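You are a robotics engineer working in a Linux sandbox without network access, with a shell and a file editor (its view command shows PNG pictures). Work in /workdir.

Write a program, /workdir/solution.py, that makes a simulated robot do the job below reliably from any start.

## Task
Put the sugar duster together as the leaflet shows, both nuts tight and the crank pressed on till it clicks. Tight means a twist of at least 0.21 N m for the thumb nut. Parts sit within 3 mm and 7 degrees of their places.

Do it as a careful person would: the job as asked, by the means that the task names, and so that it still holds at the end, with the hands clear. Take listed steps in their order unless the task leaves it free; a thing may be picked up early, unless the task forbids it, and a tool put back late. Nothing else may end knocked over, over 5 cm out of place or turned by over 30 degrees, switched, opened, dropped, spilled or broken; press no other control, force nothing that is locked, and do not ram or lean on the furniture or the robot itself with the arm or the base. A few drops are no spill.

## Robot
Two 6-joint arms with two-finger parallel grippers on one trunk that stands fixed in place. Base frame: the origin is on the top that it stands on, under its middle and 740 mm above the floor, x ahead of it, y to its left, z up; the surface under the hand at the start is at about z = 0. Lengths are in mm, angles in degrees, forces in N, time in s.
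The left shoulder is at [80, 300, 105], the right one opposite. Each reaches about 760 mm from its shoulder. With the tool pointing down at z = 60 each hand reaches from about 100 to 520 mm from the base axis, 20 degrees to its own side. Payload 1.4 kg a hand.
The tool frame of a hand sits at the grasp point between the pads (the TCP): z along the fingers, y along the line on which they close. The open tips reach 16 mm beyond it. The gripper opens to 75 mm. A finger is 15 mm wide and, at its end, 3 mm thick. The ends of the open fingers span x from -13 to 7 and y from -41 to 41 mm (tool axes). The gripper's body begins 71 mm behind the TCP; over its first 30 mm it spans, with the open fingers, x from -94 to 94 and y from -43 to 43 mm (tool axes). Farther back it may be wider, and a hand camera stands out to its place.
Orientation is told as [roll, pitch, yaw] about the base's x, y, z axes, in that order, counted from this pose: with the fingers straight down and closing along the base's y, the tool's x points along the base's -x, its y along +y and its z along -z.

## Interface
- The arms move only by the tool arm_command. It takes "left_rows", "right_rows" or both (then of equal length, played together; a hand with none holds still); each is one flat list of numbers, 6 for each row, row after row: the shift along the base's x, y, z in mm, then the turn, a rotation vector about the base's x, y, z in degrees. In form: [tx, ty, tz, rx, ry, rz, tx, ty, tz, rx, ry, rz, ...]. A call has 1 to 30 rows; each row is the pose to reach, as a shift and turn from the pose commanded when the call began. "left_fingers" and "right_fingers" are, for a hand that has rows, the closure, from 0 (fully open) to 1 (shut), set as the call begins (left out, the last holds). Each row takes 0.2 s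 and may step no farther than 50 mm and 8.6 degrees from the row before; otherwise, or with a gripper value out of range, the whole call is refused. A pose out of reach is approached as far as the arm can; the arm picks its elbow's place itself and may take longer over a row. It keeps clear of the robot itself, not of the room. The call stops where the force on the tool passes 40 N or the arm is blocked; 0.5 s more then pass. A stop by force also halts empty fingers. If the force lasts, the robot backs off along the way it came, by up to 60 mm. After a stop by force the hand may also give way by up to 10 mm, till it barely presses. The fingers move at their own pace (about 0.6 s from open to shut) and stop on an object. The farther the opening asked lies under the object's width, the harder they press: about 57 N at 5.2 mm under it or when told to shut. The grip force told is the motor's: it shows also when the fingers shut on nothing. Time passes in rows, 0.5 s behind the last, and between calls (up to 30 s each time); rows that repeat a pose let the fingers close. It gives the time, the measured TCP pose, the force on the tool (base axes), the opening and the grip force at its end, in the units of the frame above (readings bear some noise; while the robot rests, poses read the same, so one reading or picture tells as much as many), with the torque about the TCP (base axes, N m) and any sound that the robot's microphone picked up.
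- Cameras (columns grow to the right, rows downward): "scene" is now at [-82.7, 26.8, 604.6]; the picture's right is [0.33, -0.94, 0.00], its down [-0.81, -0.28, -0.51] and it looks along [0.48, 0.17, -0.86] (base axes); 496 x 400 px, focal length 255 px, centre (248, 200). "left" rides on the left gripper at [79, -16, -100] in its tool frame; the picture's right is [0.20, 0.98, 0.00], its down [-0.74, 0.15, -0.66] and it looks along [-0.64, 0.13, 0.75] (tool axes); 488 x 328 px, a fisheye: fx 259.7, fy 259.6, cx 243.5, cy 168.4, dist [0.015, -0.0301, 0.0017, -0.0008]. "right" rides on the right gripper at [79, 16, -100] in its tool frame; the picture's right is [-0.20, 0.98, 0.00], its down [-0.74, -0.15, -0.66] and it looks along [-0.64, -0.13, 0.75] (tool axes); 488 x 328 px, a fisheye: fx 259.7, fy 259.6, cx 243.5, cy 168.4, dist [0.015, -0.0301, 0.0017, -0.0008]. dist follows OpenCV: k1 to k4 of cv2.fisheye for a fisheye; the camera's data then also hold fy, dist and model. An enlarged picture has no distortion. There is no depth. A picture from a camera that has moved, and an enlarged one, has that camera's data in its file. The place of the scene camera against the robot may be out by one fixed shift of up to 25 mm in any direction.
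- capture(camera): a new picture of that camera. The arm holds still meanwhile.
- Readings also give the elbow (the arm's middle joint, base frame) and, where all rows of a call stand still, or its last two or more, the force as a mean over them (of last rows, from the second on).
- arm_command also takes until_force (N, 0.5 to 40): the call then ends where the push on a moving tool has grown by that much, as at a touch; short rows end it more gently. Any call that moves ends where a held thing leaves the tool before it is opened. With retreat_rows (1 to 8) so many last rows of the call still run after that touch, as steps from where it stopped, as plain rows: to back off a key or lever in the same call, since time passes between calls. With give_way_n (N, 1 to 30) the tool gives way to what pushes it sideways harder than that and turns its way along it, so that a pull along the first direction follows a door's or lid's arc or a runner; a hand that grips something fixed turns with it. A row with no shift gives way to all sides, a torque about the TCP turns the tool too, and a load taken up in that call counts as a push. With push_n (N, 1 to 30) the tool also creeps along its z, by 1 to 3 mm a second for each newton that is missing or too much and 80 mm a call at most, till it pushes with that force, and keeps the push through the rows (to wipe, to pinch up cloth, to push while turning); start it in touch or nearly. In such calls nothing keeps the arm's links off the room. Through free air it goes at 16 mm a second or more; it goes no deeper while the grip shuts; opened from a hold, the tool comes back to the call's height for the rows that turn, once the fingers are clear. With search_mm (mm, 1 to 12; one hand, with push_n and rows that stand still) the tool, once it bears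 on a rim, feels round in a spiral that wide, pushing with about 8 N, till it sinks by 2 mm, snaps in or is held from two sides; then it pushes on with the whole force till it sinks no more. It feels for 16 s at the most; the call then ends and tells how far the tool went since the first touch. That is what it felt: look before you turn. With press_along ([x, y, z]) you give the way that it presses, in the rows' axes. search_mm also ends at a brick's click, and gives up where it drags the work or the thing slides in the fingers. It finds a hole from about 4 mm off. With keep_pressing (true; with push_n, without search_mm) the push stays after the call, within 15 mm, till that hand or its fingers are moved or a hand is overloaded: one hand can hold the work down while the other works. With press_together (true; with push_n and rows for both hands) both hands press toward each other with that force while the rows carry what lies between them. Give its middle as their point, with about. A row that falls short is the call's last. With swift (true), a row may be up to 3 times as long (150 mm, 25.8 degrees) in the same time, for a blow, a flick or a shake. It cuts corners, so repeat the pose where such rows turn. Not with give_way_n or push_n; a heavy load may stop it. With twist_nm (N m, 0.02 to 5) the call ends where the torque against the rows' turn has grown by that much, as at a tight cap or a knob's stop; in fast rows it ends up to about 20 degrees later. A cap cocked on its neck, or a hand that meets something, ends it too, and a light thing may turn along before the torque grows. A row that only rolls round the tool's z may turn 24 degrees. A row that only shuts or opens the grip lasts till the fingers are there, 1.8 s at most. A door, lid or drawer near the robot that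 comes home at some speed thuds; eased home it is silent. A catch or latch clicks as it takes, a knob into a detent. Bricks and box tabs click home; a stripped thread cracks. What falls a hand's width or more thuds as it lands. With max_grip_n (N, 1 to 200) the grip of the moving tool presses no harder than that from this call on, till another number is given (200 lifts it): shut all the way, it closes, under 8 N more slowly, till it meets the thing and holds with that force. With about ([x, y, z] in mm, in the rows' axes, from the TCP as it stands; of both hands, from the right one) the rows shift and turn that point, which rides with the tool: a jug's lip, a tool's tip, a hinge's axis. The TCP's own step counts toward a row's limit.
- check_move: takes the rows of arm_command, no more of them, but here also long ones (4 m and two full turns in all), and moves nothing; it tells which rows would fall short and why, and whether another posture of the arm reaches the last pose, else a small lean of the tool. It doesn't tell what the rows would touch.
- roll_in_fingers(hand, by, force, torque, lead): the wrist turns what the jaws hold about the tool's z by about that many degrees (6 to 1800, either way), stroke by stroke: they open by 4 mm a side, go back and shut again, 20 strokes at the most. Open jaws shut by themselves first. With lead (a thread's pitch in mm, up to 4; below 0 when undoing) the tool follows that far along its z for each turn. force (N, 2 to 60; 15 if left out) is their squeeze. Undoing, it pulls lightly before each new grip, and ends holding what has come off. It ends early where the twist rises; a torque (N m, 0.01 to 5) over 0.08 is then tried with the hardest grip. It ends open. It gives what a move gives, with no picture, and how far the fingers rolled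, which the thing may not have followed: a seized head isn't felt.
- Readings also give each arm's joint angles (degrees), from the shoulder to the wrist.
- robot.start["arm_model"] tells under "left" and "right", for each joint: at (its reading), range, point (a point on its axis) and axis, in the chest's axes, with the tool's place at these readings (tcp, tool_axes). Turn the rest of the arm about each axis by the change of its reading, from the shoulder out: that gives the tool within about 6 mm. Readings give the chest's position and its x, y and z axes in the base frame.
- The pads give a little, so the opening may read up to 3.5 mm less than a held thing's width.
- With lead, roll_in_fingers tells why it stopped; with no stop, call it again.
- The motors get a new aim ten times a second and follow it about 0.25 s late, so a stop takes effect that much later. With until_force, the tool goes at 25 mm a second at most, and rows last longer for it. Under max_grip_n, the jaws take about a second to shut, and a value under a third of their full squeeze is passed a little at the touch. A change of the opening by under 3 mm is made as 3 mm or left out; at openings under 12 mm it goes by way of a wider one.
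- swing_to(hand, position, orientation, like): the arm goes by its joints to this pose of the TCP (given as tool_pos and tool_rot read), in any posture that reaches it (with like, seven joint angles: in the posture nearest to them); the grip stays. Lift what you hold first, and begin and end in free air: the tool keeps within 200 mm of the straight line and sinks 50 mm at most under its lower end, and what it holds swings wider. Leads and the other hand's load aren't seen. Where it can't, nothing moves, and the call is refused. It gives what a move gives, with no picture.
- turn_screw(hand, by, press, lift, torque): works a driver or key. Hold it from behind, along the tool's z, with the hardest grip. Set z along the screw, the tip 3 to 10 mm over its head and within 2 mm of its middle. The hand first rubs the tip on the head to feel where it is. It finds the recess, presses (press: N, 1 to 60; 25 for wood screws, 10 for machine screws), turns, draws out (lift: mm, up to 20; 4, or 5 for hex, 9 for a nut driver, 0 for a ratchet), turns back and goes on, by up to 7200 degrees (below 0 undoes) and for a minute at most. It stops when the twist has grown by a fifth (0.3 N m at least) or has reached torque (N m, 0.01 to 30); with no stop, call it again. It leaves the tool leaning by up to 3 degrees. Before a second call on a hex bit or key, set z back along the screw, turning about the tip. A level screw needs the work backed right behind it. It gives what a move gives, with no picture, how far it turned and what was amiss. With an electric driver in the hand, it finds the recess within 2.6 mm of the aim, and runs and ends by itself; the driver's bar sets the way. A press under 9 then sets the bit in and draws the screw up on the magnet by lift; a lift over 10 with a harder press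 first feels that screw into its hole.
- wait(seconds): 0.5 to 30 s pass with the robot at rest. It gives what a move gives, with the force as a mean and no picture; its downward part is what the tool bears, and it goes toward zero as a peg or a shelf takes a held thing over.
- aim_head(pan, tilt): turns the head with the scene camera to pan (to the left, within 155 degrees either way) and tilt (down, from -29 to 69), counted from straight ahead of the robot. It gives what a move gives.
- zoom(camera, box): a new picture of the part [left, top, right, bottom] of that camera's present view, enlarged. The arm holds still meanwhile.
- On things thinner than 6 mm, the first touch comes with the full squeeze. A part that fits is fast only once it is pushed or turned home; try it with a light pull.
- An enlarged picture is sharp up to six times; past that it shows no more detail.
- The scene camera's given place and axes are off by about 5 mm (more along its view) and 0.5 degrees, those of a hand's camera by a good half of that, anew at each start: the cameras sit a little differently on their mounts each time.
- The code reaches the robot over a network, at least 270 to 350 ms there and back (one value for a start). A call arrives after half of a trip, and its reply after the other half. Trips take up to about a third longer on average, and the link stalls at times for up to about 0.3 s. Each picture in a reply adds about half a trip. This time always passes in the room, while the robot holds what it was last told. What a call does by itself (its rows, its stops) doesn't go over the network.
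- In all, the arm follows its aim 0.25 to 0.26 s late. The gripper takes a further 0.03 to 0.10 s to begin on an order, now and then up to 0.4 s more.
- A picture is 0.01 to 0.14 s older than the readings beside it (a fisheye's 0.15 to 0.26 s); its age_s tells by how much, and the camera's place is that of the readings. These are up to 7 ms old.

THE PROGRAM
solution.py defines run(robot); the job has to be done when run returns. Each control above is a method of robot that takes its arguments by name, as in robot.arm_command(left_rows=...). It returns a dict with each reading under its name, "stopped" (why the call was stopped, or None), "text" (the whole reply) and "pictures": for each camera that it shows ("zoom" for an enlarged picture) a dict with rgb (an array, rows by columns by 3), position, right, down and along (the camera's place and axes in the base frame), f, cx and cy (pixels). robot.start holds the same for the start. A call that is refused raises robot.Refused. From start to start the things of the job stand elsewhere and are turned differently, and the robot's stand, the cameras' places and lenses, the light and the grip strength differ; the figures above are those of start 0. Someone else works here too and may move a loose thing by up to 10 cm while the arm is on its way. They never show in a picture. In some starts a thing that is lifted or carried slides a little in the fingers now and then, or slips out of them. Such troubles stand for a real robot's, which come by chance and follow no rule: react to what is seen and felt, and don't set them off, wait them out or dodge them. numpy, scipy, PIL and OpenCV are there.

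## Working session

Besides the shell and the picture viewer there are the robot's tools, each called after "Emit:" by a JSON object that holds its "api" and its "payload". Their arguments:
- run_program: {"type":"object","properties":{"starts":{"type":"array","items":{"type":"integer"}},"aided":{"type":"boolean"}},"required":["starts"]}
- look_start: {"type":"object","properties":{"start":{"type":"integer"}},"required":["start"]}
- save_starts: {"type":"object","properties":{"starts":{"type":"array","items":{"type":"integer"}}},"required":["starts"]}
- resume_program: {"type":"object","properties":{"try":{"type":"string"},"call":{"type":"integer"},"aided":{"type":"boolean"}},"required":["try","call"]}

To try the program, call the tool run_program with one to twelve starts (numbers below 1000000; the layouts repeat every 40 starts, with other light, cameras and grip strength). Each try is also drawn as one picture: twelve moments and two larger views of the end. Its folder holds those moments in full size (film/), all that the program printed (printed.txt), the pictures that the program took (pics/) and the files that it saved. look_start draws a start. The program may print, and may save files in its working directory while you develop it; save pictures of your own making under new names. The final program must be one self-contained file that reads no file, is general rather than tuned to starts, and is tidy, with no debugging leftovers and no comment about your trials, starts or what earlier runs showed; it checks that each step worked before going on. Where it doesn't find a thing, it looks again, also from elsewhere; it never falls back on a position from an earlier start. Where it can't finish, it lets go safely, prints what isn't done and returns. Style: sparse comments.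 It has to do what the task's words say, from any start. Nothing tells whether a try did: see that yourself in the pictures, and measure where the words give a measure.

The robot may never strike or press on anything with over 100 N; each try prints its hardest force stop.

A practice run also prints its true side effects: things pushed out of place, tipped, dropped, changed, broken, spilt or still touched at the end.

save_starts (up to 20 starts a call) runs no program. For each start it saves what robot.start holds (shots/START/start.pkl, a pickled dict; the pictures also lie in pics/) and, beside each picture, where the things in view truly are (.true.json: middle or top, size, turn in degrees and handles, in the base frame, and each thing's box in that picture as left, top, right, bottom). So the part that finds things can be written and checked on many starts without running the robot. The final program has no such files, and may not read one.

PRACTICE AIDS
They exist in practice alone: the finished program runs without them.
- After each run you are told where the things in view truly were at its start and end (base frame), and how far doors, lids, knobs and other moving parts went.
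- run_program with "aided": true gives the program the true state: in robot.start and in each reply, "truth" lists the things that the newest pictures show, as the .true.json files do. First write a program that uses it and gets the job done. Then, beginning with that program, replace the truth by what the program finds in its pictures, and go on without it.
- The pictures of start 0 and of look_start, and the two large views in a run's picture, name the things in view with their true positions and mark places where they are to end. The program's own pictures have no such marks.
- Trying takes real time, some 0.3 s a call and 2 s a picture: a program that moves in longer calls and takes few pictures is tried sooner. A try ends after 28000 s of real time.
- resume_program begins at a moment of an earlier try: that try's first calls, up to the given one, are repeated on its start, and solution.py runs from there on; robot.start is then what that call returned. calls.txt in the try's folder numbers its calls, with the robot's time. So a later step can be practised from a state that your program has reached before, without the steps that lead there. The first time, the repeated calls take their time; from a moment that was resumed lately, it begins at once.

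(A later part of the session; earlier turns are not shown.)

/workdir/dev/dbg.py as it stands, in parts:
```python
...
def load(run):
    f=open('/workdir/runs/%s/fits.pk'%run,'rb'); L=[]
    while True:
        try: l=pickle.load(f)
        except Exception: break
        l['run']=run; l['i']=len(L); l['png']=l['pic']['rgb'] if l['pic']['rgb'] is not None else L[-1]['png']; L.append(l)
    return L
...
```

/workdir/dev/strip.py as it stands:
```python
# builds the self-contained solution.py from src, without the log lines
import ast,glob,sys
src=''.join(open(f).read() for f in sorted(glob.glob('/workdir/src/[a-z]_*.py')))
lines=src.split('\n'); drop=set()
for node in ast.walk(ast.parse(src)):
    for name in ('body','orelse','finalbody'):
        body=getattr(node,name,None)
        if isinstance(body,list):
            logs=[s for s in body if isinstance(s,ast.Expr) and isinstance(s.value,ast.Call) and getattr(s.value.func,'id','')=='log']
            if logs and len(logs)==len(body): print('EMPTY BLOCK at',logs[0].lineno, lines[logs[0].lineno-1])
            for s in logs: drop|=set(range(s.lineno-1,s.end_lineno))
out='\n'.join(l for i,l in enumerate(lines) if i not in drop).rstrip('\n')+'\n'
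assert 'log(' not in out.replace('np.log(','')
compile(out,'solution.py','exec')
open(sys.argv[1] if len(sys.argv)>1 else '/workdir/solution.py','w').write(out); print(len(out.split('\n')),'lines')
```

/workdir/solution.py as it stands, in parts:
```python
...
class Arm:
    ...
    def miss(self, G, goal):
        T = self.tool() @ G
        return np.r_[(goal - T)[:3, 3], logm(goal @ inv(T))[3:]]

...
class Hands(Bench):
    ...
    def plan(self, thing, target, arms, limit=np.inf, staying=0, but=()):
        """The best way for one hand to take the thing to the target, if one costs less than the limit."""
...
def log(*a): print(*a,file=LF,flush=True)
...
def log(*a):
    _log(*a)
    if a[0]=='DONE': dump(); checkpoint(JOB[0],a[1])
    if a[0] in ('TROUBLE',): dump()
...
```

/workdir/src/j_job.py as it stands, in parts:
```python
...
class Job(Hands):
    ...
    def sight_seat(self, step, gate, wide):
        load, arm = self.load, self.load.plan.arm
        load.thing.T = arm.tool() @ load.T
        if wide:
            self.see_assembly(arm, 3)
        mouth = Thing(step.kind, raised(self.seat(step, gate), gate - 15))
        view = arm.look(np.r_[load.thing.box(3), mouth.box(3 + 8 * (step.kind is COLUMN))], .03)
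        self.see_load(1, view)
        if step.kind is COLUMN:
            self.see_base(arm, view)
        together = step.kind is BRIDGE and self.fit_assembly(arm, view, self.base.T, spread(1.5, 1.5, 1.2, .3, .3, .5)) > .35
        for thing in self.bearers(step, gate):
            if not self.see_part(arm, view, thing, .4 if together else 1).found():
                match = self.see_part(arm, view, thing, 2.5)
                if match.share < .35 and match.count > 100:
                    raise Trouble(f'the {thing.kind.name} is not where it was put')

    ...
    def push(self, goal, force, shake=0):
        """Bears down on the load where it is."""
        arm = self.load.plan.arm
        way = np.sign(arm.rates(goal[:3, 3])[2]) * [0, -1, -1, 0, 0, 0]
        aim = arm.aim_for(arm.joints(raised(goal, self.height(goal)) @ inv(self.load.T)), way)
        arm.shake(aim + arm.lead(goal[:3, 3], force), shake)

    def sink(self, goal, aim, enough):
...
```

```bash
cd /workdir && python3 dev/strip.py && python3 - <<'E'
import ast,re,collections
s=open('solution.py').read(); t=ast.parse(s)
words=collections.Counter(re.findall(r'[A-Za-z_]\w*',s))
print('once:',[w for w,c in words.items() if c==1 and any(isinstance(n,(ast.FunctionDef,ast.ClassDef)) and n.name==w or isinstance(n,ast.Name) and n.id==w and isinstance(n.ctx,ast.Store) for n in ast.walk(t))])
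for f in ast.walk(t):
    if isinstance(f,ast.FunctionDef):
        st={n.id for n in ast.walk(f) if isinstance(n,ast.Name) and isinstance(n.ctx,ast.Store)}|{a.arg for a in f.args.args}
        ld={n.id for n in ast.walk(f) if isinstance(n,ast.Name) and isinstance(n.ctx,ast.Load)}
        u=st-ld-{'_','self'}
        if u: print(f.name,u)
print(re.findall(r'open\(|pickle|truth|os\.',s))
E
sed -n 585,1125p solution.py
```

```text
2215 lines
once: []
press {'load'}
[]
BENDING = np.array([0, .035, .1, .26, 1.4, 0])  # degrees per N m between motor and link
# Unknown at the start: the joints' zeros, the place of the arm's root and that of its camera.
ARM_ERRORS = np.array([1.5, .8, 1, 3.5, 3, 3.5, 10, 6, 4, .5, .7, .01, 1.8, 1.8, 1.8, .25, .25, .25])
TIP = np.array([.5, 0, 16])


def tool_axes(azimuth, tilt):
    return turn(2, azimuth) @ turn(1, -tilt) @ DOWN


def finger(side, growth=0):
    rings = ((16, -5, 3), (-40, -62, 19), (-62, -97, 25))
    return np.array([(x, side * y, z + growth) for z, back, thick in rings
                     for x in (back - growth, 6.5 + growth) for y in (-growth / 2, thick + growth)])


FINGERS = {side: Shape().solid(Hull(finger(side, 1.5))) for side in (-1, 1)}


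class Arm:
    """One arm. Joint angles q are as read, less the gears' play; poses T are true ones, by way of the fitted errors."""

    def __init__(self, robot, hand):
        self.robot, self.hand = robot, hand
        s = self.side = 1 if hand == 'left' else -1
        self.root = pose((60, 300 * s, 0))
        self.mount = pose((78.3, -16.2 * s, -99.6),
                          axes([.203 * s, .979, 0], [-.739, .153 * s, -.656], [-.643, .133 * s, .755]))
        self.lens = robot.start['pictures'][hand]
        self.errors, self.sag, self.way = np.zeros(len(ARM_ERRORS)), np.zeros(6), np.zeros(6)
        self.q = np.delete(robot.start[hand + '_joint angles'], 2)
        self.note(robot.start)
        self.aim, self.stop, self.adrift = self.motors, '', False

    def chain(self, q):
        s = self.side
        A = turn(2, -s * q[0])
        B, C, D = (A @ turn(1, a) for a in (q[1], q[1] + q[2] - 90, q[1] + q[2] + q[3] - 180))
        E = D @ turn(0, s * (q[4] - 90))
        F = E @ turn(2, s * q[5])
        points = np.cumsum([self.root[:3, 3] + [0, 0, 105], 20 * A[:, 0], 264 * B[:, 2], C @ [245, 0, 60],
                            -74 * D[:, 2], np.zeros(3)], axis=0)
        hinges = np.array([-s * A[:, 2], A[:, 1], A[:, 1], A[:, 1], s * D[:, 0], s * E[:, 2]])
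        return pose(points[5] + F @ [-44.05, 0, -166.27], F @ DOWN), points, hinges

    def solve(self, T):
        s, F = self.side, T[:3, :3] @ DOWN
        wrist = T[:3, 3] + F @ [44.05, 0, 166.27] - self.root[:3, 3] - [0, 0, 105]
        heading = np.degrees(np.arctan2(wrist[1], wrist[0]))
        G = turn(2, -heading) @ F
        pitch, forearm = np.arctan2(G[0, 2], G[2, 2]), np.hypot(245, 60)
        x, z = np.hypot(*wrist[:2]) - 20 + 74 * np.sin(pitch), wrist[2] + 74 * np.cos(pitch)
        bend = np.arccos(np.clip((x * x + z * z - 264 ** 2 - forearm ** 2) / (2 * 264 * forearm), -1, 1))
        q2 = np.arctan2(x, z) - np.arctan2(forearm * np.sin(bend), 264 + forearm * np.cos(bend))
        q3 = bend + np.arctan2(60, 245)
        return np.degrees([np.radians(-s * heading), q2, q3, pitch + np.pi - q2 - q3,
                           np.pi / 2 - s * np.arcsin(np.clip(G[1, 2], -1, 1)), s * np.arctan2(G[1, 0], G[1, 1])])

    def torques(self, q):
        T, P, hinges = self.chain(q)
        centres = np.r_[(P[:4] + P[1:5]) / 2, [P[4], P[4] + 70 * T[:3, 2]]]
        masses = np.array([0, 1, 1, .4, .4, .7])
        levers = np.array([masses[j:] @ (centres[j:] - P[j]) for j in range(6)])
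        return 9.81e-3 * (levers[:, 0] * hinges[:, 1] - levers[:, 1] * hinges[:, 0])

    def droop(self, q):
        return BENDING * self.torques(q)

    def aim_for(self, q, way=0):
        """What to command for the joints to come to rest at q, each coming that way."""
        torques = self.torques(q)
        return q + self.sag + LAG + LAG_RATE * torques + way * (PLAY / 2 + FRICTION + FRICTION_RATE * np.abs(torques))

    def tool(self, q=None, errors=None):
        q, errors = self.q if q is None else q, self.errors if errors is None else errors
        return self.root @ expm(errors[6:12]) @ inv(self.root) @ self.chain(q + errors[:6] + self.droop(q))[0]

    def camera(self, q=None, errors=None):
        return self.tool(q, errors) @ self.mount @ expm((self.errors if errors is None else errors)[12:])

    def joints(self, T, exact=True):
        q = self.solve(self.root @ inv(self.root @ expm(self.errors[6:12])) @ T) - self.errors[:6]
        return q - self.droop(q) if exact else q

    def leeway(self, q):
        """Degrees to spare before a joint ends, or the wrist comes over the first axis."""
        wrist = 20 + np.array([264, 252, 74]) @ np.sin(np.radians(np.cumsum(q[1:4]) - [0, 13.8, 0]))
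        return min((q - LOWEST).min(), (HIGHEST - q).min(), (wrist - 40) / 4)

    def note(self, reply):
        R = Rotation.from_euler('xyz', reply[self.hand + '_tool_rot'], degrees=True).as_matrix() @ DOWN
        T, angles = pose(reply[self.hand + '_tool_pos'], R), np.delete(reply[self.hand + '_joint angles'], 2)
        read, P, hinges = self.chain(angles)
        J = np.r_[np.radians(np.cross(hinges, T[:3, 3] - P)).T, hinges.T, 2.5 * np.eye(6)]
        gap = np.r_[(T - read)[:3, 3], logm(T @ inv(read))[3:], np.zeros(6)]
        self.motors = angles + np.linalg.lstsq(J, gap, rcond=None)[0]
        self.q = np.clip(self.q, self.motors - PLAY / 2, self.motors + PLAY / 2)
        self.opening, self.reply = reply[self.hand + '_opening'], reply
        self.force = np.array(reply[self.hand + '_wrist_force'])
        self.torque = np.array(reply[self.hand + '_wrist_torque'])

    def anchor(self):
        """Makes the robot's commanded pose the aim again, which a stop leaves a little off."""
        T = self.chain(self.aim)[0]
        angles = Rotation.from_matrix(T[:3, :3] @ DOWN).as_euler('xyz', degrees=True)
        with suppress(self.robot.Refused):
            self.note(self.robot.swing_to(hand=self.hand, position=T[:3, 3].tolist(), orientation=angles.tolist(),
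                                          like=np.insert(self.aim, 2, 0).tolist()))
            self.sag, self.adrift = np.zeros(6), False

    def send(self, aims, opening=None, **options):
        """Commands the joint angles one row each, with more rows where a step is too long."""
        path = [self.aim]
        for q in aims:
            step = logm(inv(self.chain(path[-1])[0]) @ self.chain(q)[0])
            n = 1 + int(max(norm(step[:3]) / 44, norm(step[3:]) / 7.6, np.abs(q - path[-1]).max() / 12))
            path += list(np.linspace(path[-1], q, n + 1)[1:])
        if opening is not None:
            options[self.hand + '_fingers'] = float(np.clip(1 - opening / 75, 0, 1))
        for i in range(1, len(path), 30):
            start, rows = self.chain(self.aim)[0], []
            for q in path[i:i + 30]:
                T = self.chain(q)[0]
                rows += [*(T - start)[:3, 3].tolist(), *logm(T @ inv(start))[3:].tolist()]
            try:
                self.note(self.robot.arm_command(**{self.hand + '_rows': rows}, **options))
            except self.robot.Refused as refusal:
                raise Trouble(f'a move was refused: {refusal}')
            self.stop = self.reply['stopped'] or 'out of reach' * ('out of reach' in self.reply['text'])
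            self.aim = self.motors if self.stop else q
            if self.stop:
                self.adrift = True
                raise Trouble(f'the {self.hand} arm stopped: {self.stop}')

    def follow(self, path, hold=1, learn=True, **options):
        """Moves through the joint angles, leading each joint by its friction lag."""
        aims, last, moved = [], self.q, np.zeros(6)
        for q in path:
            moved = np.where((q - last) * moved < 0, 0, moved) + q - last
            self.way, last = np.where(np.abs(moved) > .15, np.sign(moved), self.way), q
            aims.append(np.clip(self.aim_for(q, self.way), LOWEST + 2, HIGHEST - 2))
        self.send(aims + aims[-1:] * hold, **options)
        self.q = np.where(np.abs(moved) > .5, self.motors - np.sign(moved) * PLAY / 2, self.q)
        if learn:
            self.sag += np.where(np.abs(moved) > 1, .3 * np.clip(last - self.q, -.5, .5) - .2 * self.sag, 0)

    def slide(self, T, pace=8, **options):
        """Moves the tool in a straight line, by the pace in each row."""
        start = self.tool()
        step = logm(inv(start) @ T)
        n = 1 + int(max(norm(step[:3]), 5 * norm(step[3:])) / pace)
        self.follow([self.joints(start @ expm(step * (i + 1) / n)) for i in range(n)], **options)

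    def rates(self, point):
        """How far a point that rides with the tool moves and turns for a degree of each joint."""
        _, P, hinges = self.chain(self.q + self.errors[:6])
        return np.r_[np.radians(np.cross(hinges, point - self.errors[6:9] - P)).T, hinges.T]

    def miss(self, G, goal):
        T = self.tool() @ G
        return np.r_[(goal - T)[:3, 3], logm(goal @ inv(T))[3:]]

    def jog(self, step):
        way = np.sign(step)
        self.send([self.aim_for(self.q + share * step, way) for share in (.5, 1, 1)])
        self.way = np.where(way, way, self.way)

    def nudge(self, G, goal, weights):
        """One step of the tool's frame G toward the goal, by those joints that can make it cleanly."""
        J, miss = weights @ self.rates(goal[:3, 3]), weights @ self.miss(G, goal)
        least, step, q = miss @ miss, np.zeros(6), self.q
        for used in itertools.product((0, 1), repeat=6):
            trial = np.linalg.lstsq(J * used, miss, rcond=None)[0] * used
            trial = np.sign(trial) * np.maximum(np.abs(trial) * min(1, 5 / np.abs(trial).max(initial=1)), LEAST_STEP)
            scatter = SCATTER * used * np.where(trial * self.way < 0, 1.2, 1) * norm(J, axis=0)
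            cost = np.sum((miss - J @ trial) ** 2) + scatter @ scatter + .03 * sum(used)
            if cost < least and self.leeway(q + trial) > min(1, self.leeway(q)):
                least, step = cost, trial
        if step.any():
            self.jog(step)
            self.sag += (step != 0) * .35 * np.clip(q + step - self.q, -.4, .4)
        return step.any()

    def approach(self, G, goal, weights, tries=3):
        for _ in range(tries):
            if not self.nudge(G, goal, np.diag(weights)):
                break

    def line_up(self, G, goal, weights, height=5):
        """Hovers at about that height, just where the shoulder alone would lower the frame G to the goal."""
        arc = self.rates(goal[:3, 3])[:, 1]
        arc /= arc[2]
        over = pose(goal[:3, 3] + height * arc[:3], expm(height * arc)[:3, :3] @ goal[:3, :3])
        off_arc = np.eye(6) - np.outer(arc * [1, 1, 0, 1, 1, 1], np.eye(6)[2])
        for _ in range(14):
            if not self.nudge(G, over, np.diag(weights) @ off_arc):
                break
        return off_arc @ self.miss(G, over)

    def dip(self, G, goal):
        """Goes down to the goal's height by the shoulder alone, so that only the depth is in doubt."""
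        self.jog(np.eye(6)[1] * max(self.miss(G, goal)[2] / self.rates(goal[:3, 3])[2, 1], LEAST_STEP[1]))

    def lead(self, point, force, way=(0, 0, -1)):
        """The joints' lead that makes the point press that way with the force."""
        return force * np.degrees(way @ self.rates(point)[:3]) / 1000 / STIFFNESS

    def shake(self, aim, size):
        """Goes to the aim, with the wrist circling round it less and less, which takes the friction out."""
        t = np.arange(12) * np.pi / 2.5
        swings = np.c_[np.zeros((len(t), 3)), np.cos(t), 1.2 * np.sin(t), 2 * np.cos(t + .8)] * np.linspace(1, .4, len(t))[:, None]
        self.send([*(aim + size * swings), aim] if size else [aim] * 3)

    def grip(self, opening, **options):
        self.send([self.aim] * 2, opening=opening, **options)

    def relax(self, opening):
        self.send([self.aim_for(self.q)] * 2, opening=opening, max_grip_n=200)

    def fingers(self):
        T = self.tool()
        return [(shape, T @ pose((0, side * self.opening / 2, 0))) for side, shape in FINGERS.items()]

    def look(self, points, border=.06):
        """An enlarged picture that takes in the points."""
        T, lens = self.camera(), self.lens
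        C = apply(inv(T), points)
        u = np.clip(C[:, :2] / np.maximum(C[:, 2:], 1), [-1.2, -1.15], [1.2, 1.15])
        middle, half = (u.min(0) + u.max(0)) / 2, np.ptp(u, axis=0).max() / 2 + border
        ends = middle + [[-half, 0], [half, 0]]
        ends *= (np.arctan(norm(ends, axis=1)) / norm(ends, axis=1))[:, None]
        (left, a), (right, b) = np.clip(ends * lens['f'] + [lens['cx'], lens['cy']], 0, [488, 326])
        box = [int(min(left, 448)), int((a + b) / 2), int(max(right, 40)), int((a + b) / 2) + 2]
        return View(self.robot.zoom(camera=self.hand, box=box)['pictures']['zoom'], T)


# ---------------------------------------------------------------- finding parts

@dataclass(eq=False)
class Find:
    thing: Thing
    view: View
    share: float
    count: int

    def doubt(self):
        return -self.share * min(self.count, 32) - .01 * self.count


def paint_share(view, kind, R, places):
    shares = [view.lookup(view.painted(colour), view.pixels(P @ R.T + places[:, None]), False).mean(1)
              for colour, P in kind.paint]
    return np.min(shares, axis=0)


def headings(kind):
    return [turn(2, yaw) for yaw in (np.arange(0, kind.symmetry, min(20, 700 / kind.radius)) if kind.symmetry else [0])]


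def tumbles(kind):
    """The ways in which a part may have come to rest after a fall."""
    if kind.symmetry >= 180:
        return headings(kind)
    leans = (25, 48, 68, 80, 91) if kind.height > kind.radius * .9 else (22,)
    rolled = turn(2, 0 if kind.flats else kind.symmetry / 2)
    return headings(kind) + [turn(2, yaw) @ turn(1, lean) @ rolled for lean in leans
                             for yaw in np.arange(0, 360, min(1350 / lean, 1200 / kind.height))]


def likely_poses(view, kind, turns, level, count, step=2.5, covers=()):
    """Poses with the part's middle at the level at which its edges and colours agree best with the picture."""
    step *= 2 if kind.radius > 60 else 1
    u = np.mgrid[0:view.size[0]:step, 0:view.size[1]:step].reshape(2, -1).T
    middles, cells = view.ground(u, level), (u * 3 // view.size) @ [1, 3]
    near = np.flatnonzero((norm(middles[:, :2], axis=1) < 950) & (middles[:, 0] > -80))
    closeness = np.maximum(1 - view.edge_maps() / (1.6 * step), 0)
    closeness -= np.array([cv2.blur(layer, (41, 41)) for layer in closeness])
    for shape, T in covers:
        eye, ends = apply(inv(T), view.T[:3, 3]), apply(inv(T), middles[near])
        near = near[~shape.hides(eye, ends + (ends - eye) * (shape is kind.shape))]
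        P, D = shape.outline(eye, 4)
        for (x, y), way in zip(view.pixels(apply(T, P)), view.directions(apply(T, P), D @ T[:3, :3].T)):
            if view.inside(np.array([x, y]), 0):
                closeness[np.arange(way - 1, way + 2) % 8, max(int(y) - 8, 0):int(y) + 9, max(int(x) - 8, 0):int(x) + 9] = 0
    rated = []
    for R in turns:
        places = middles - R[:, 2] * kind.height / 2
        chosen = near[paint_share(view, kind, R, places[near]) > .55]
        for cell in np.unique(cells[chosen]):
            here = places[chosen[cells[chosen] == cell]]
            T = pose(here.mean(0), R)
            P, D = kind.shape.seen(apply(inv(T), view.T[:3, 3]), 3)
            some = np.linspace(0, len(P) - 1, 56).astype(int)
            P, D = P[some] @ R.T, D[some] @ R.T
            ways = view.directions(P + T[:3, 3], D)
            for skip, keep in (5, 250), (1, 40):
                score = view.lookup(closeness, view.pixels(P[::skip] + here[:, None]), 0, ways[::skip]).mean(1)
                order = np.argsort(-score)[:keep]
                here, score = here[order], score[order]
            rated += [(value, place, R) for value, place in zip(score, here) if value > .2]
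    best = []
    for _, place, R in sorted(rated, key=lambda entry: -entry[0]):
        thing = Thing(kind, pose(place, R))
        if all(norm(thing.middle() - other.middle()) > 16 or R[:, 2] @ other.T[:3, 2] < .87 for other in best):
            best.append(thing)
        if len(best) == count:
            break
    return [thing.T for thing in best]


def likely_places(view, kind, z, count):
    return likely_poses(view, kind, headings(kind), z + kind.height / 2, count)


def confirmed(view, kind, matches):
    return [Find(Thing(kind, m.T), view, m.share, m.count) for m in matches
            if m.share > .45 and paint_share(view, kind, m.T[:3, :3], m.T[None, :3, 3])[0] > .55]


def find(view, kind, levels, covers=(), heights=.5, holder=False):
    """The parts of this kind that stand upright in the view, at one of the levels."""
    group, doubt = [(kind.shape, pose())] + [(HOLDER.shape, pose())] * holder, 2 + kind.radius / 20
    cov = spread(doubt, doubt, heights, .15, .15, min(12, 450 / kind.radius) if kind.symmetry else .01)
    places = [T for z in levels for T in likely_places(view, kind, z, 5 if kind in (NUT, COLUMN) else 3)]
    return confirmed(view, kind, [Fit(view, group, T, cov, covers).best(.8, 2) for T in places])


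def fit_freely(view, thing, covers, doubt=1.):
    """Fits a part that may lie in any way near its pose, most in doubt along the line of sight."""
    kind, middle = thing.kind, pose((0, 0, thing.kind.height / 2))
    sight = apply(inv(thing.T @ middle), view.T[:3, 3])
    cov = spread(4, 4, 4, 9, 9, kind.yaw_doubt(9))
    cov[:3, :3] += 100 * np.outer(sight, sight) / (sight @ sight)
    match = Fit(view, [(kind.shape, inv(middle))], thing.T @ middle, doubt ** 2 * cov, covers).best(.8, 4)
    match.T = match.T @ inv(middle)
    return match


def find_fallen(view, kind, levels, covers):
    rise = min(kind.radius, kind.height / 2)
    poses = [T for z in levels for T in likely_poses(view, kind, tumbles(kind), z + rise, 6, 3.5, covers)]
    return confirmed(view, kind, [fit_freely(view, Thing(kind, T), covers) for T in poses])


# ---------------------------------------------------------------- calibration

class Calibration:
    """Fits both arms' errors to their sightings of the base, which stands flat on the table."""

    def __init__(self, arms):
        self.arms, self.sightings, self.places = arms, [], []
        self.x, self.cov = np.zeros(2 * len(ARM_ERRORS)), spread(*ARM_ERRORS, *ARM_ERRORS)

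    def base_is_near(self, T):
        self.places.append([*T[:2, 3], yaw_of(T)])
        self.x = np.r_[self.x, self.places[-1]]
        self.solve()

    def base(self):
        return upright(*self.x[-3:-1], 0, self.x[-1])

    def expect(self, arm, q, place):
        """The base as the camera should see it, the unknowns that bear on that, and its slopes by them."""
        n = len(ARM_ERRORS)
        index = np.r_[n * self.arms.index(arm) + np.arange(n), 2 * n + 3 * place + np.arange(3)]
        seen = [inv(arm.camera(q, v[:n])) @ upright(*v[n:-1], 0, v[-1])
                for v in self.x[index] + np.r_[np.zeros((1, n + 3)), .01 * np.eye(n + 3)]]
        return seen[0], index, np.array([logm(inv(seen[0]) @ T) for T in seen[1:]]).T / .01

    def solve(self):
        centre = np.r_[np.zeros(2 * len(ARM_ERRORS)), np.ravel(self.places)]
        prior = np.r_[ARM_ERRORS, ARM_ERRORS, [18, 18, 2] * len(self.places)] ** -2.
        for _ in range(3):
            H, b = np.diag(prior), prior * (centre - self.x)
            for arm, q, place, T, weight in self.sightings:
                expected, index, J = self.expect(arm, q, place)
                e = logm(inv(expected) @ T)
                H[np.ix_(index, index)] += J.T @ weight @ J
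                b[index] += J.T @ weight @ e
            self.cov = inv(H)
            self.x = self.x + self.cov @ b
        for arm, errors in zip(self.arms, self.x[:2 * len(ARM_ERRORS)].reshape(2, -1)):
            arm.errors = errors

    def sight(self, arm, view, covers):
        """Adds the view if the base is found in it where it can be."""
        place = len(self.places) - 1
        expected, index, J = self.expect(arm, arm.q, place)
        floor = spread(.4, .4, .4, .08, .08, .08)
        cov = J @ self.cov[np.ix_(index, index)] @ J.T + 4 * floor
        match = Fit(view, [(BASE.shape, pose())], view.T @ expected, 2 * cov, covers).best(.8, 6)
        T = inv(view.T) @ match.T
        e = logm(inv(expected) @ T)
        if match.share < .7 or match.count < 150 or e @ np.linalg.solve(cov, e) > 40:
            return False
        weight = inv(inv(match.information + 1e-6 * np.eye(6)) + floor)
        self.sightings.append((arm, arm.q, place, T, weight))
        self.solve()
        return True


# ---------------------------------------------------------------- keeping clear

def finger_points():
    top, points = finger(1), []
    for k in np.linspace(0, 2, 15):
        i = min(int(k ** 1.5 / 2 ** .5), 1)
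        ring = top[4 * i:4 * i + 4] + (k ** 1.5 / 2 ** .5 - i) * (top[4 * i + 4:4 * i + 8] - top[4 * i:4 * i + 4])
        for a, b in ((0, 2), (1, 3)):
            points += list(np.linspace(ring[a], ring[b], 2 + int(norm(ring[a] - ring[b]) / 14)))
    return np.array(points)


FINGER_POINTS = finger_points()
HAND_BALLS = np.array([(x, y, -78, 23) for x in (-80, -56, -32, -8) for y in (-28, 0, 28)]
                      + [(-44, 0, -115, 36), (-44, 0, -160, 40), (-82, 0, -105, 22)])
CAMERA_BALLS = np.array([(86, -17, -109, 23)] + [(x, -12, -115, 13) for x in (-5, 15, 35, 55)])
RISES = [(0, 0), (-4, -2), (-2, -8), (-8, -4), (0, -18), (-14, -5), (-12, -14), (0, -35), (-24, -4), (-24, -18),
         (-12, -35), (-40, 0), (-40, -20)]  # of shoulder and elbow
MARGIN = 7  # to where the robot holds a hand back from its own body
PEDESTAL = Hull(np.r_[corners(24, 110, 0), corners(24, 110, 56), corners(54, 54, 62)])


def hand_balls(arm, T, opening, load=None):
    """The hand at this pose, and the points of its load, as rows of centre and radius."""
    fingers = np.c_[FINGER_POINTS + [0, opening / 2, 0], np.zeros(len(FINGER_POINTS))]
    hand = [fingers, fingers * [1, -1, 1, 1], HAND_BALLS, CAMERA_BALLS * [1, arm.side, 1, 1]]
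    hand = np.vstack(hand if load is None else hand + [np.c_[load, np.zeros(len(load))]])
    return np.c_[apply(T, hand[:, :3]), hand[:, 3]]


def link_balls(arm, q):
    _, P, hinges = arm.chain(q + arm.errors[:6])
    centres = [*np.linspace(P[2], P[3], 6), P[4] + 62 * arm.side * hinges[4] + .3 * (P[3] - P[4])]
    return np.c_[centres + arm.errors[6:9], np.full(len(centres), 50)]


def balls(arm, q, opening, load=None):
    return np.r_[hand_balls(arm, arm.tool(q), opening, load), link_balls(arm, q)]


def own_gap(arm, q, opening):
    """How much nearer to its upper arm and to either shoulder the robot would let the hand come."""
    if q[2] < 115 and q[0] < 55:
        return 99
    T, P, _ = arm.chain(q)
    hand, along = hand_balls(arm, T, opening), (P[2] - P[1]) / 264
    side = np.array([1, np.sign(T[1, 3]) * arm.side, 1])
    C = hand[:, :3] - P[1]
    gaps = [norm(hand[:, :3] * side - P[1], axis=1) - 49, PEDESTAL.distance(hand[:, :3] * side - arm.root[:3, 3]),
            norm(C - np.outer(np.clip(C @ along, 0, 264), along), axis=1) - 40]
    return (gaps - .7 * hand[:, 3]).min()


def clearances(sets, things, most=20):
    """The least distance of each set of balls to the table and to each of the things."""
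    B = np.array(sets)
    flat = B.reshape(-1, 4)
    gaps = np.full((len(things) + 1, len(flat)), float(most))
    gaps[0] = np.minimum(flat[:, 2] - flat[:, 3], most)
    for gap, thing in zip(gaps[1:], things):
        box = thing.box()
        low, high = box.min(0) - most, box.max(0) + most
        near = np.flatnonzero(((flat[:, :3] + flat[:, 3:] > low) & (flat[:, :3] - flat[:, 3:] < high)).all(1))
        if len(near):
            gap[near] = np.minimum(thing.distance(flat[near, :3]) - flat[near, 3], most)
    return gaps.reshape(len(gaps), *B.shape[:2]).min(2).T


def stance_costs(arm, stances, openings, things, margin=MARGIN):
    """What speaks against each stance: tool poses to pass through, with the fingers working at the first."""
    costs = np.full(len(stances), np.inf)
    joints = [[arm.joints(T, exact=False) for T in stance] for stance in stances]
    leeway = np.array([min(arm.leeway(q) for q in qs) for qs in joints])
    own = np.array([min(own_gap(arm, q, openings[1]) for q in qs) if spare > 3 else -99 for qs, spare in zip(joints, leeway)])
    able = np.flatnonzero(own > margin)
    if len(able):
        sweep = np.linspace(*openings, 4)[:-1]
        gaps = clearances([np.vstack([hand_balls(arm, T, openings[1]) for T in stances[i]]
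                                     + [hand_balls(arm, stances[i][0], opening) for opening in sweep]
                                     + [link_balls(arm, joints[i][0])]) for i in able], things)
        first = np.array([joints[i][0] for i in able])
        costs[able] = (np.where(gaps.min(1) > .8, .25 * (np.maximum(8 - gaps, 0) ** 2).sum(1), np.inf)
                       + .08 * np.maximum(14 - leeway[able], 0) ** 2 + .08 * np.maximum(22 - own[able], 0) ** 2
                       + .03 * np.abs(first[:, 4] - 90) + .01 * np.abs(first[:, 5]))
    return costs


def steps(a, b):
    n = int(np.ceil(np.abs((b - a) / [3.5, 3.5, 4, 6, 6, 8]).max()))
    return list(np.linspace(a, b, n + 1)[1:])


def route(arm, start, goal, things, opening, load=None, wanted=16):
    """Joint angles from the start to the goal that rise no more than the things ask for, or None."""
    options = []
    for shoulder, elbow in RISES:
        rise = np.array([0, shoulder, elbow, -shoulder - elbow, 0, 0])
        high = [np.clip(q + rise, np.minimum(LOWEST + 4, q), np.maximum(HIGHEST - 4, q)) for q in (start, goal)]
        for way in high, [high[0], goal], [start, high[1]]:
            stops, path = [start, *way, goal], [start]
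            for a, b in zip(stops, stops[1:]):
                path += steps(a, b)
            gaps = np.c_[clearances([balls(arm, q, opening, load) for q in path], things),
                         [(own_gap(arm, q, opening) - 4, 10 * arm.leeway(q)) for q in path]]
            easing = np.outer(np.arange(len(path)) - 1, [2.5] * (len(things) + 1) + [0, 0]) - 1
            needed = np.minimum(wanted, np.minimum(gaps[0] + easing, gaps[-1] + easing[::-1]))
            slack = (gaps - needed)[1:-1].min(initial=99)
            least = np.minimum(gaps[0] - 1, 0)
            least[-2] = min(least[-2], gaps[-1, -2] - 1)
            if (gaps[1:-1] >= least).all():
                if slack >= 0:
                    return path[1:]
                options.append((slack, path[1:]))
    return max(options, key=lambda option: option[0], default=(0, None))[1]


# ---------------------------------------------------------------- the bench

FOLDED, PARKED = np.array([0., -30, 105, 10, 90, 0]), np.array([0., -30, 105, -60, 90, 0])
KIT = [RING, PAN, GRID, COLUMN, COLUMN, BRIDGE, NUT, NUT, COLLAR, TUBE, CUP, PADDLE, LID, BUSH, CRANK]
HEAD_AIMS = [(0, 47), (30, 47), (-30, 47), (-38, 68), (0, 68), (38, 68), (52, 47), (-52, 47)]
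TRAY_SPOTS = [(40, 0), (-50, 60)]
HIDDEN_SPOTS = [(85, 90), (40, 290), (150, -10), (300, 260), (0, 420), (480, 150), (330, -50), (130, -220)]


def parked(arm):
    return np.abs(arm.q - PARKED).max() < 8


class Bench:
    """What is known of the things on the table, and the ways to look at them."""

    def __init__(self, robot):
        self.robot = robot
        self.arms = [Arm(robot, 'left'), Arm(robot, 'right')]
        self.calibration, self.head_shift = Calibration(self.arms), np.zeros(3)
        self.trunk = [Thing(POST, pose())] + [Thing(SHOULDER, arm.root) for arm in self.arms]
        self.base, self.room, self.load, self.last, self.tries = None, None, None, None, 0
        self.loose, self.built, self.trays, self.holders, self.views = [], [], {}, [], []
```

```bash
cd /workdir && python3 - <<'E'
exec(open('dev/ed.py').read())
p='src/j_job.py'; s=open(p).read()
a='''        load, arm = self.load, self.load.plan.arm
        for force in range(8, 34, 3):
            self.push(goal, force)
            log('  press', force, arm.miss(load.T, goal), arm.force, arm.opening)
'''
b='''        arm = self.load.plan.arm
        for force in range(8, 34, 3):
            self.push(goal, force)
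            log('  press', force, arm.miss(self.load.T, goal), arm.force, arm.opening)
'''
assert a in s; open('/workdir/'+p,'w').write(s.replace(a,b))
E
cd /workdir; ./build.sh; python3 dev/strip.py; rm -rf /tmp/src_049; cp -r src /tmp/src_049; cp solution.py /tmp/solution_049.py; tail -15 solution.py
```

```text
2215 lines
                return self.park_idle()
            except (Trouble, self.robot.Refused) as trouble:
                print(f'While clearing the hands: {trouble}.')


def run(robot):
    job = Job(robot)
    try:
        job.survey()
        job.assemble()
        print('The sugar duster is put together.')
    except (Trouble, robot.Refused) as trouble:
        undone = [step.kind.name for step in STEPS[job.done:]] or ['centring the hopper']
        print(f'Stopped, as {trouble}. Not done: {", ".join(undone)}.')
    job.leave()
```

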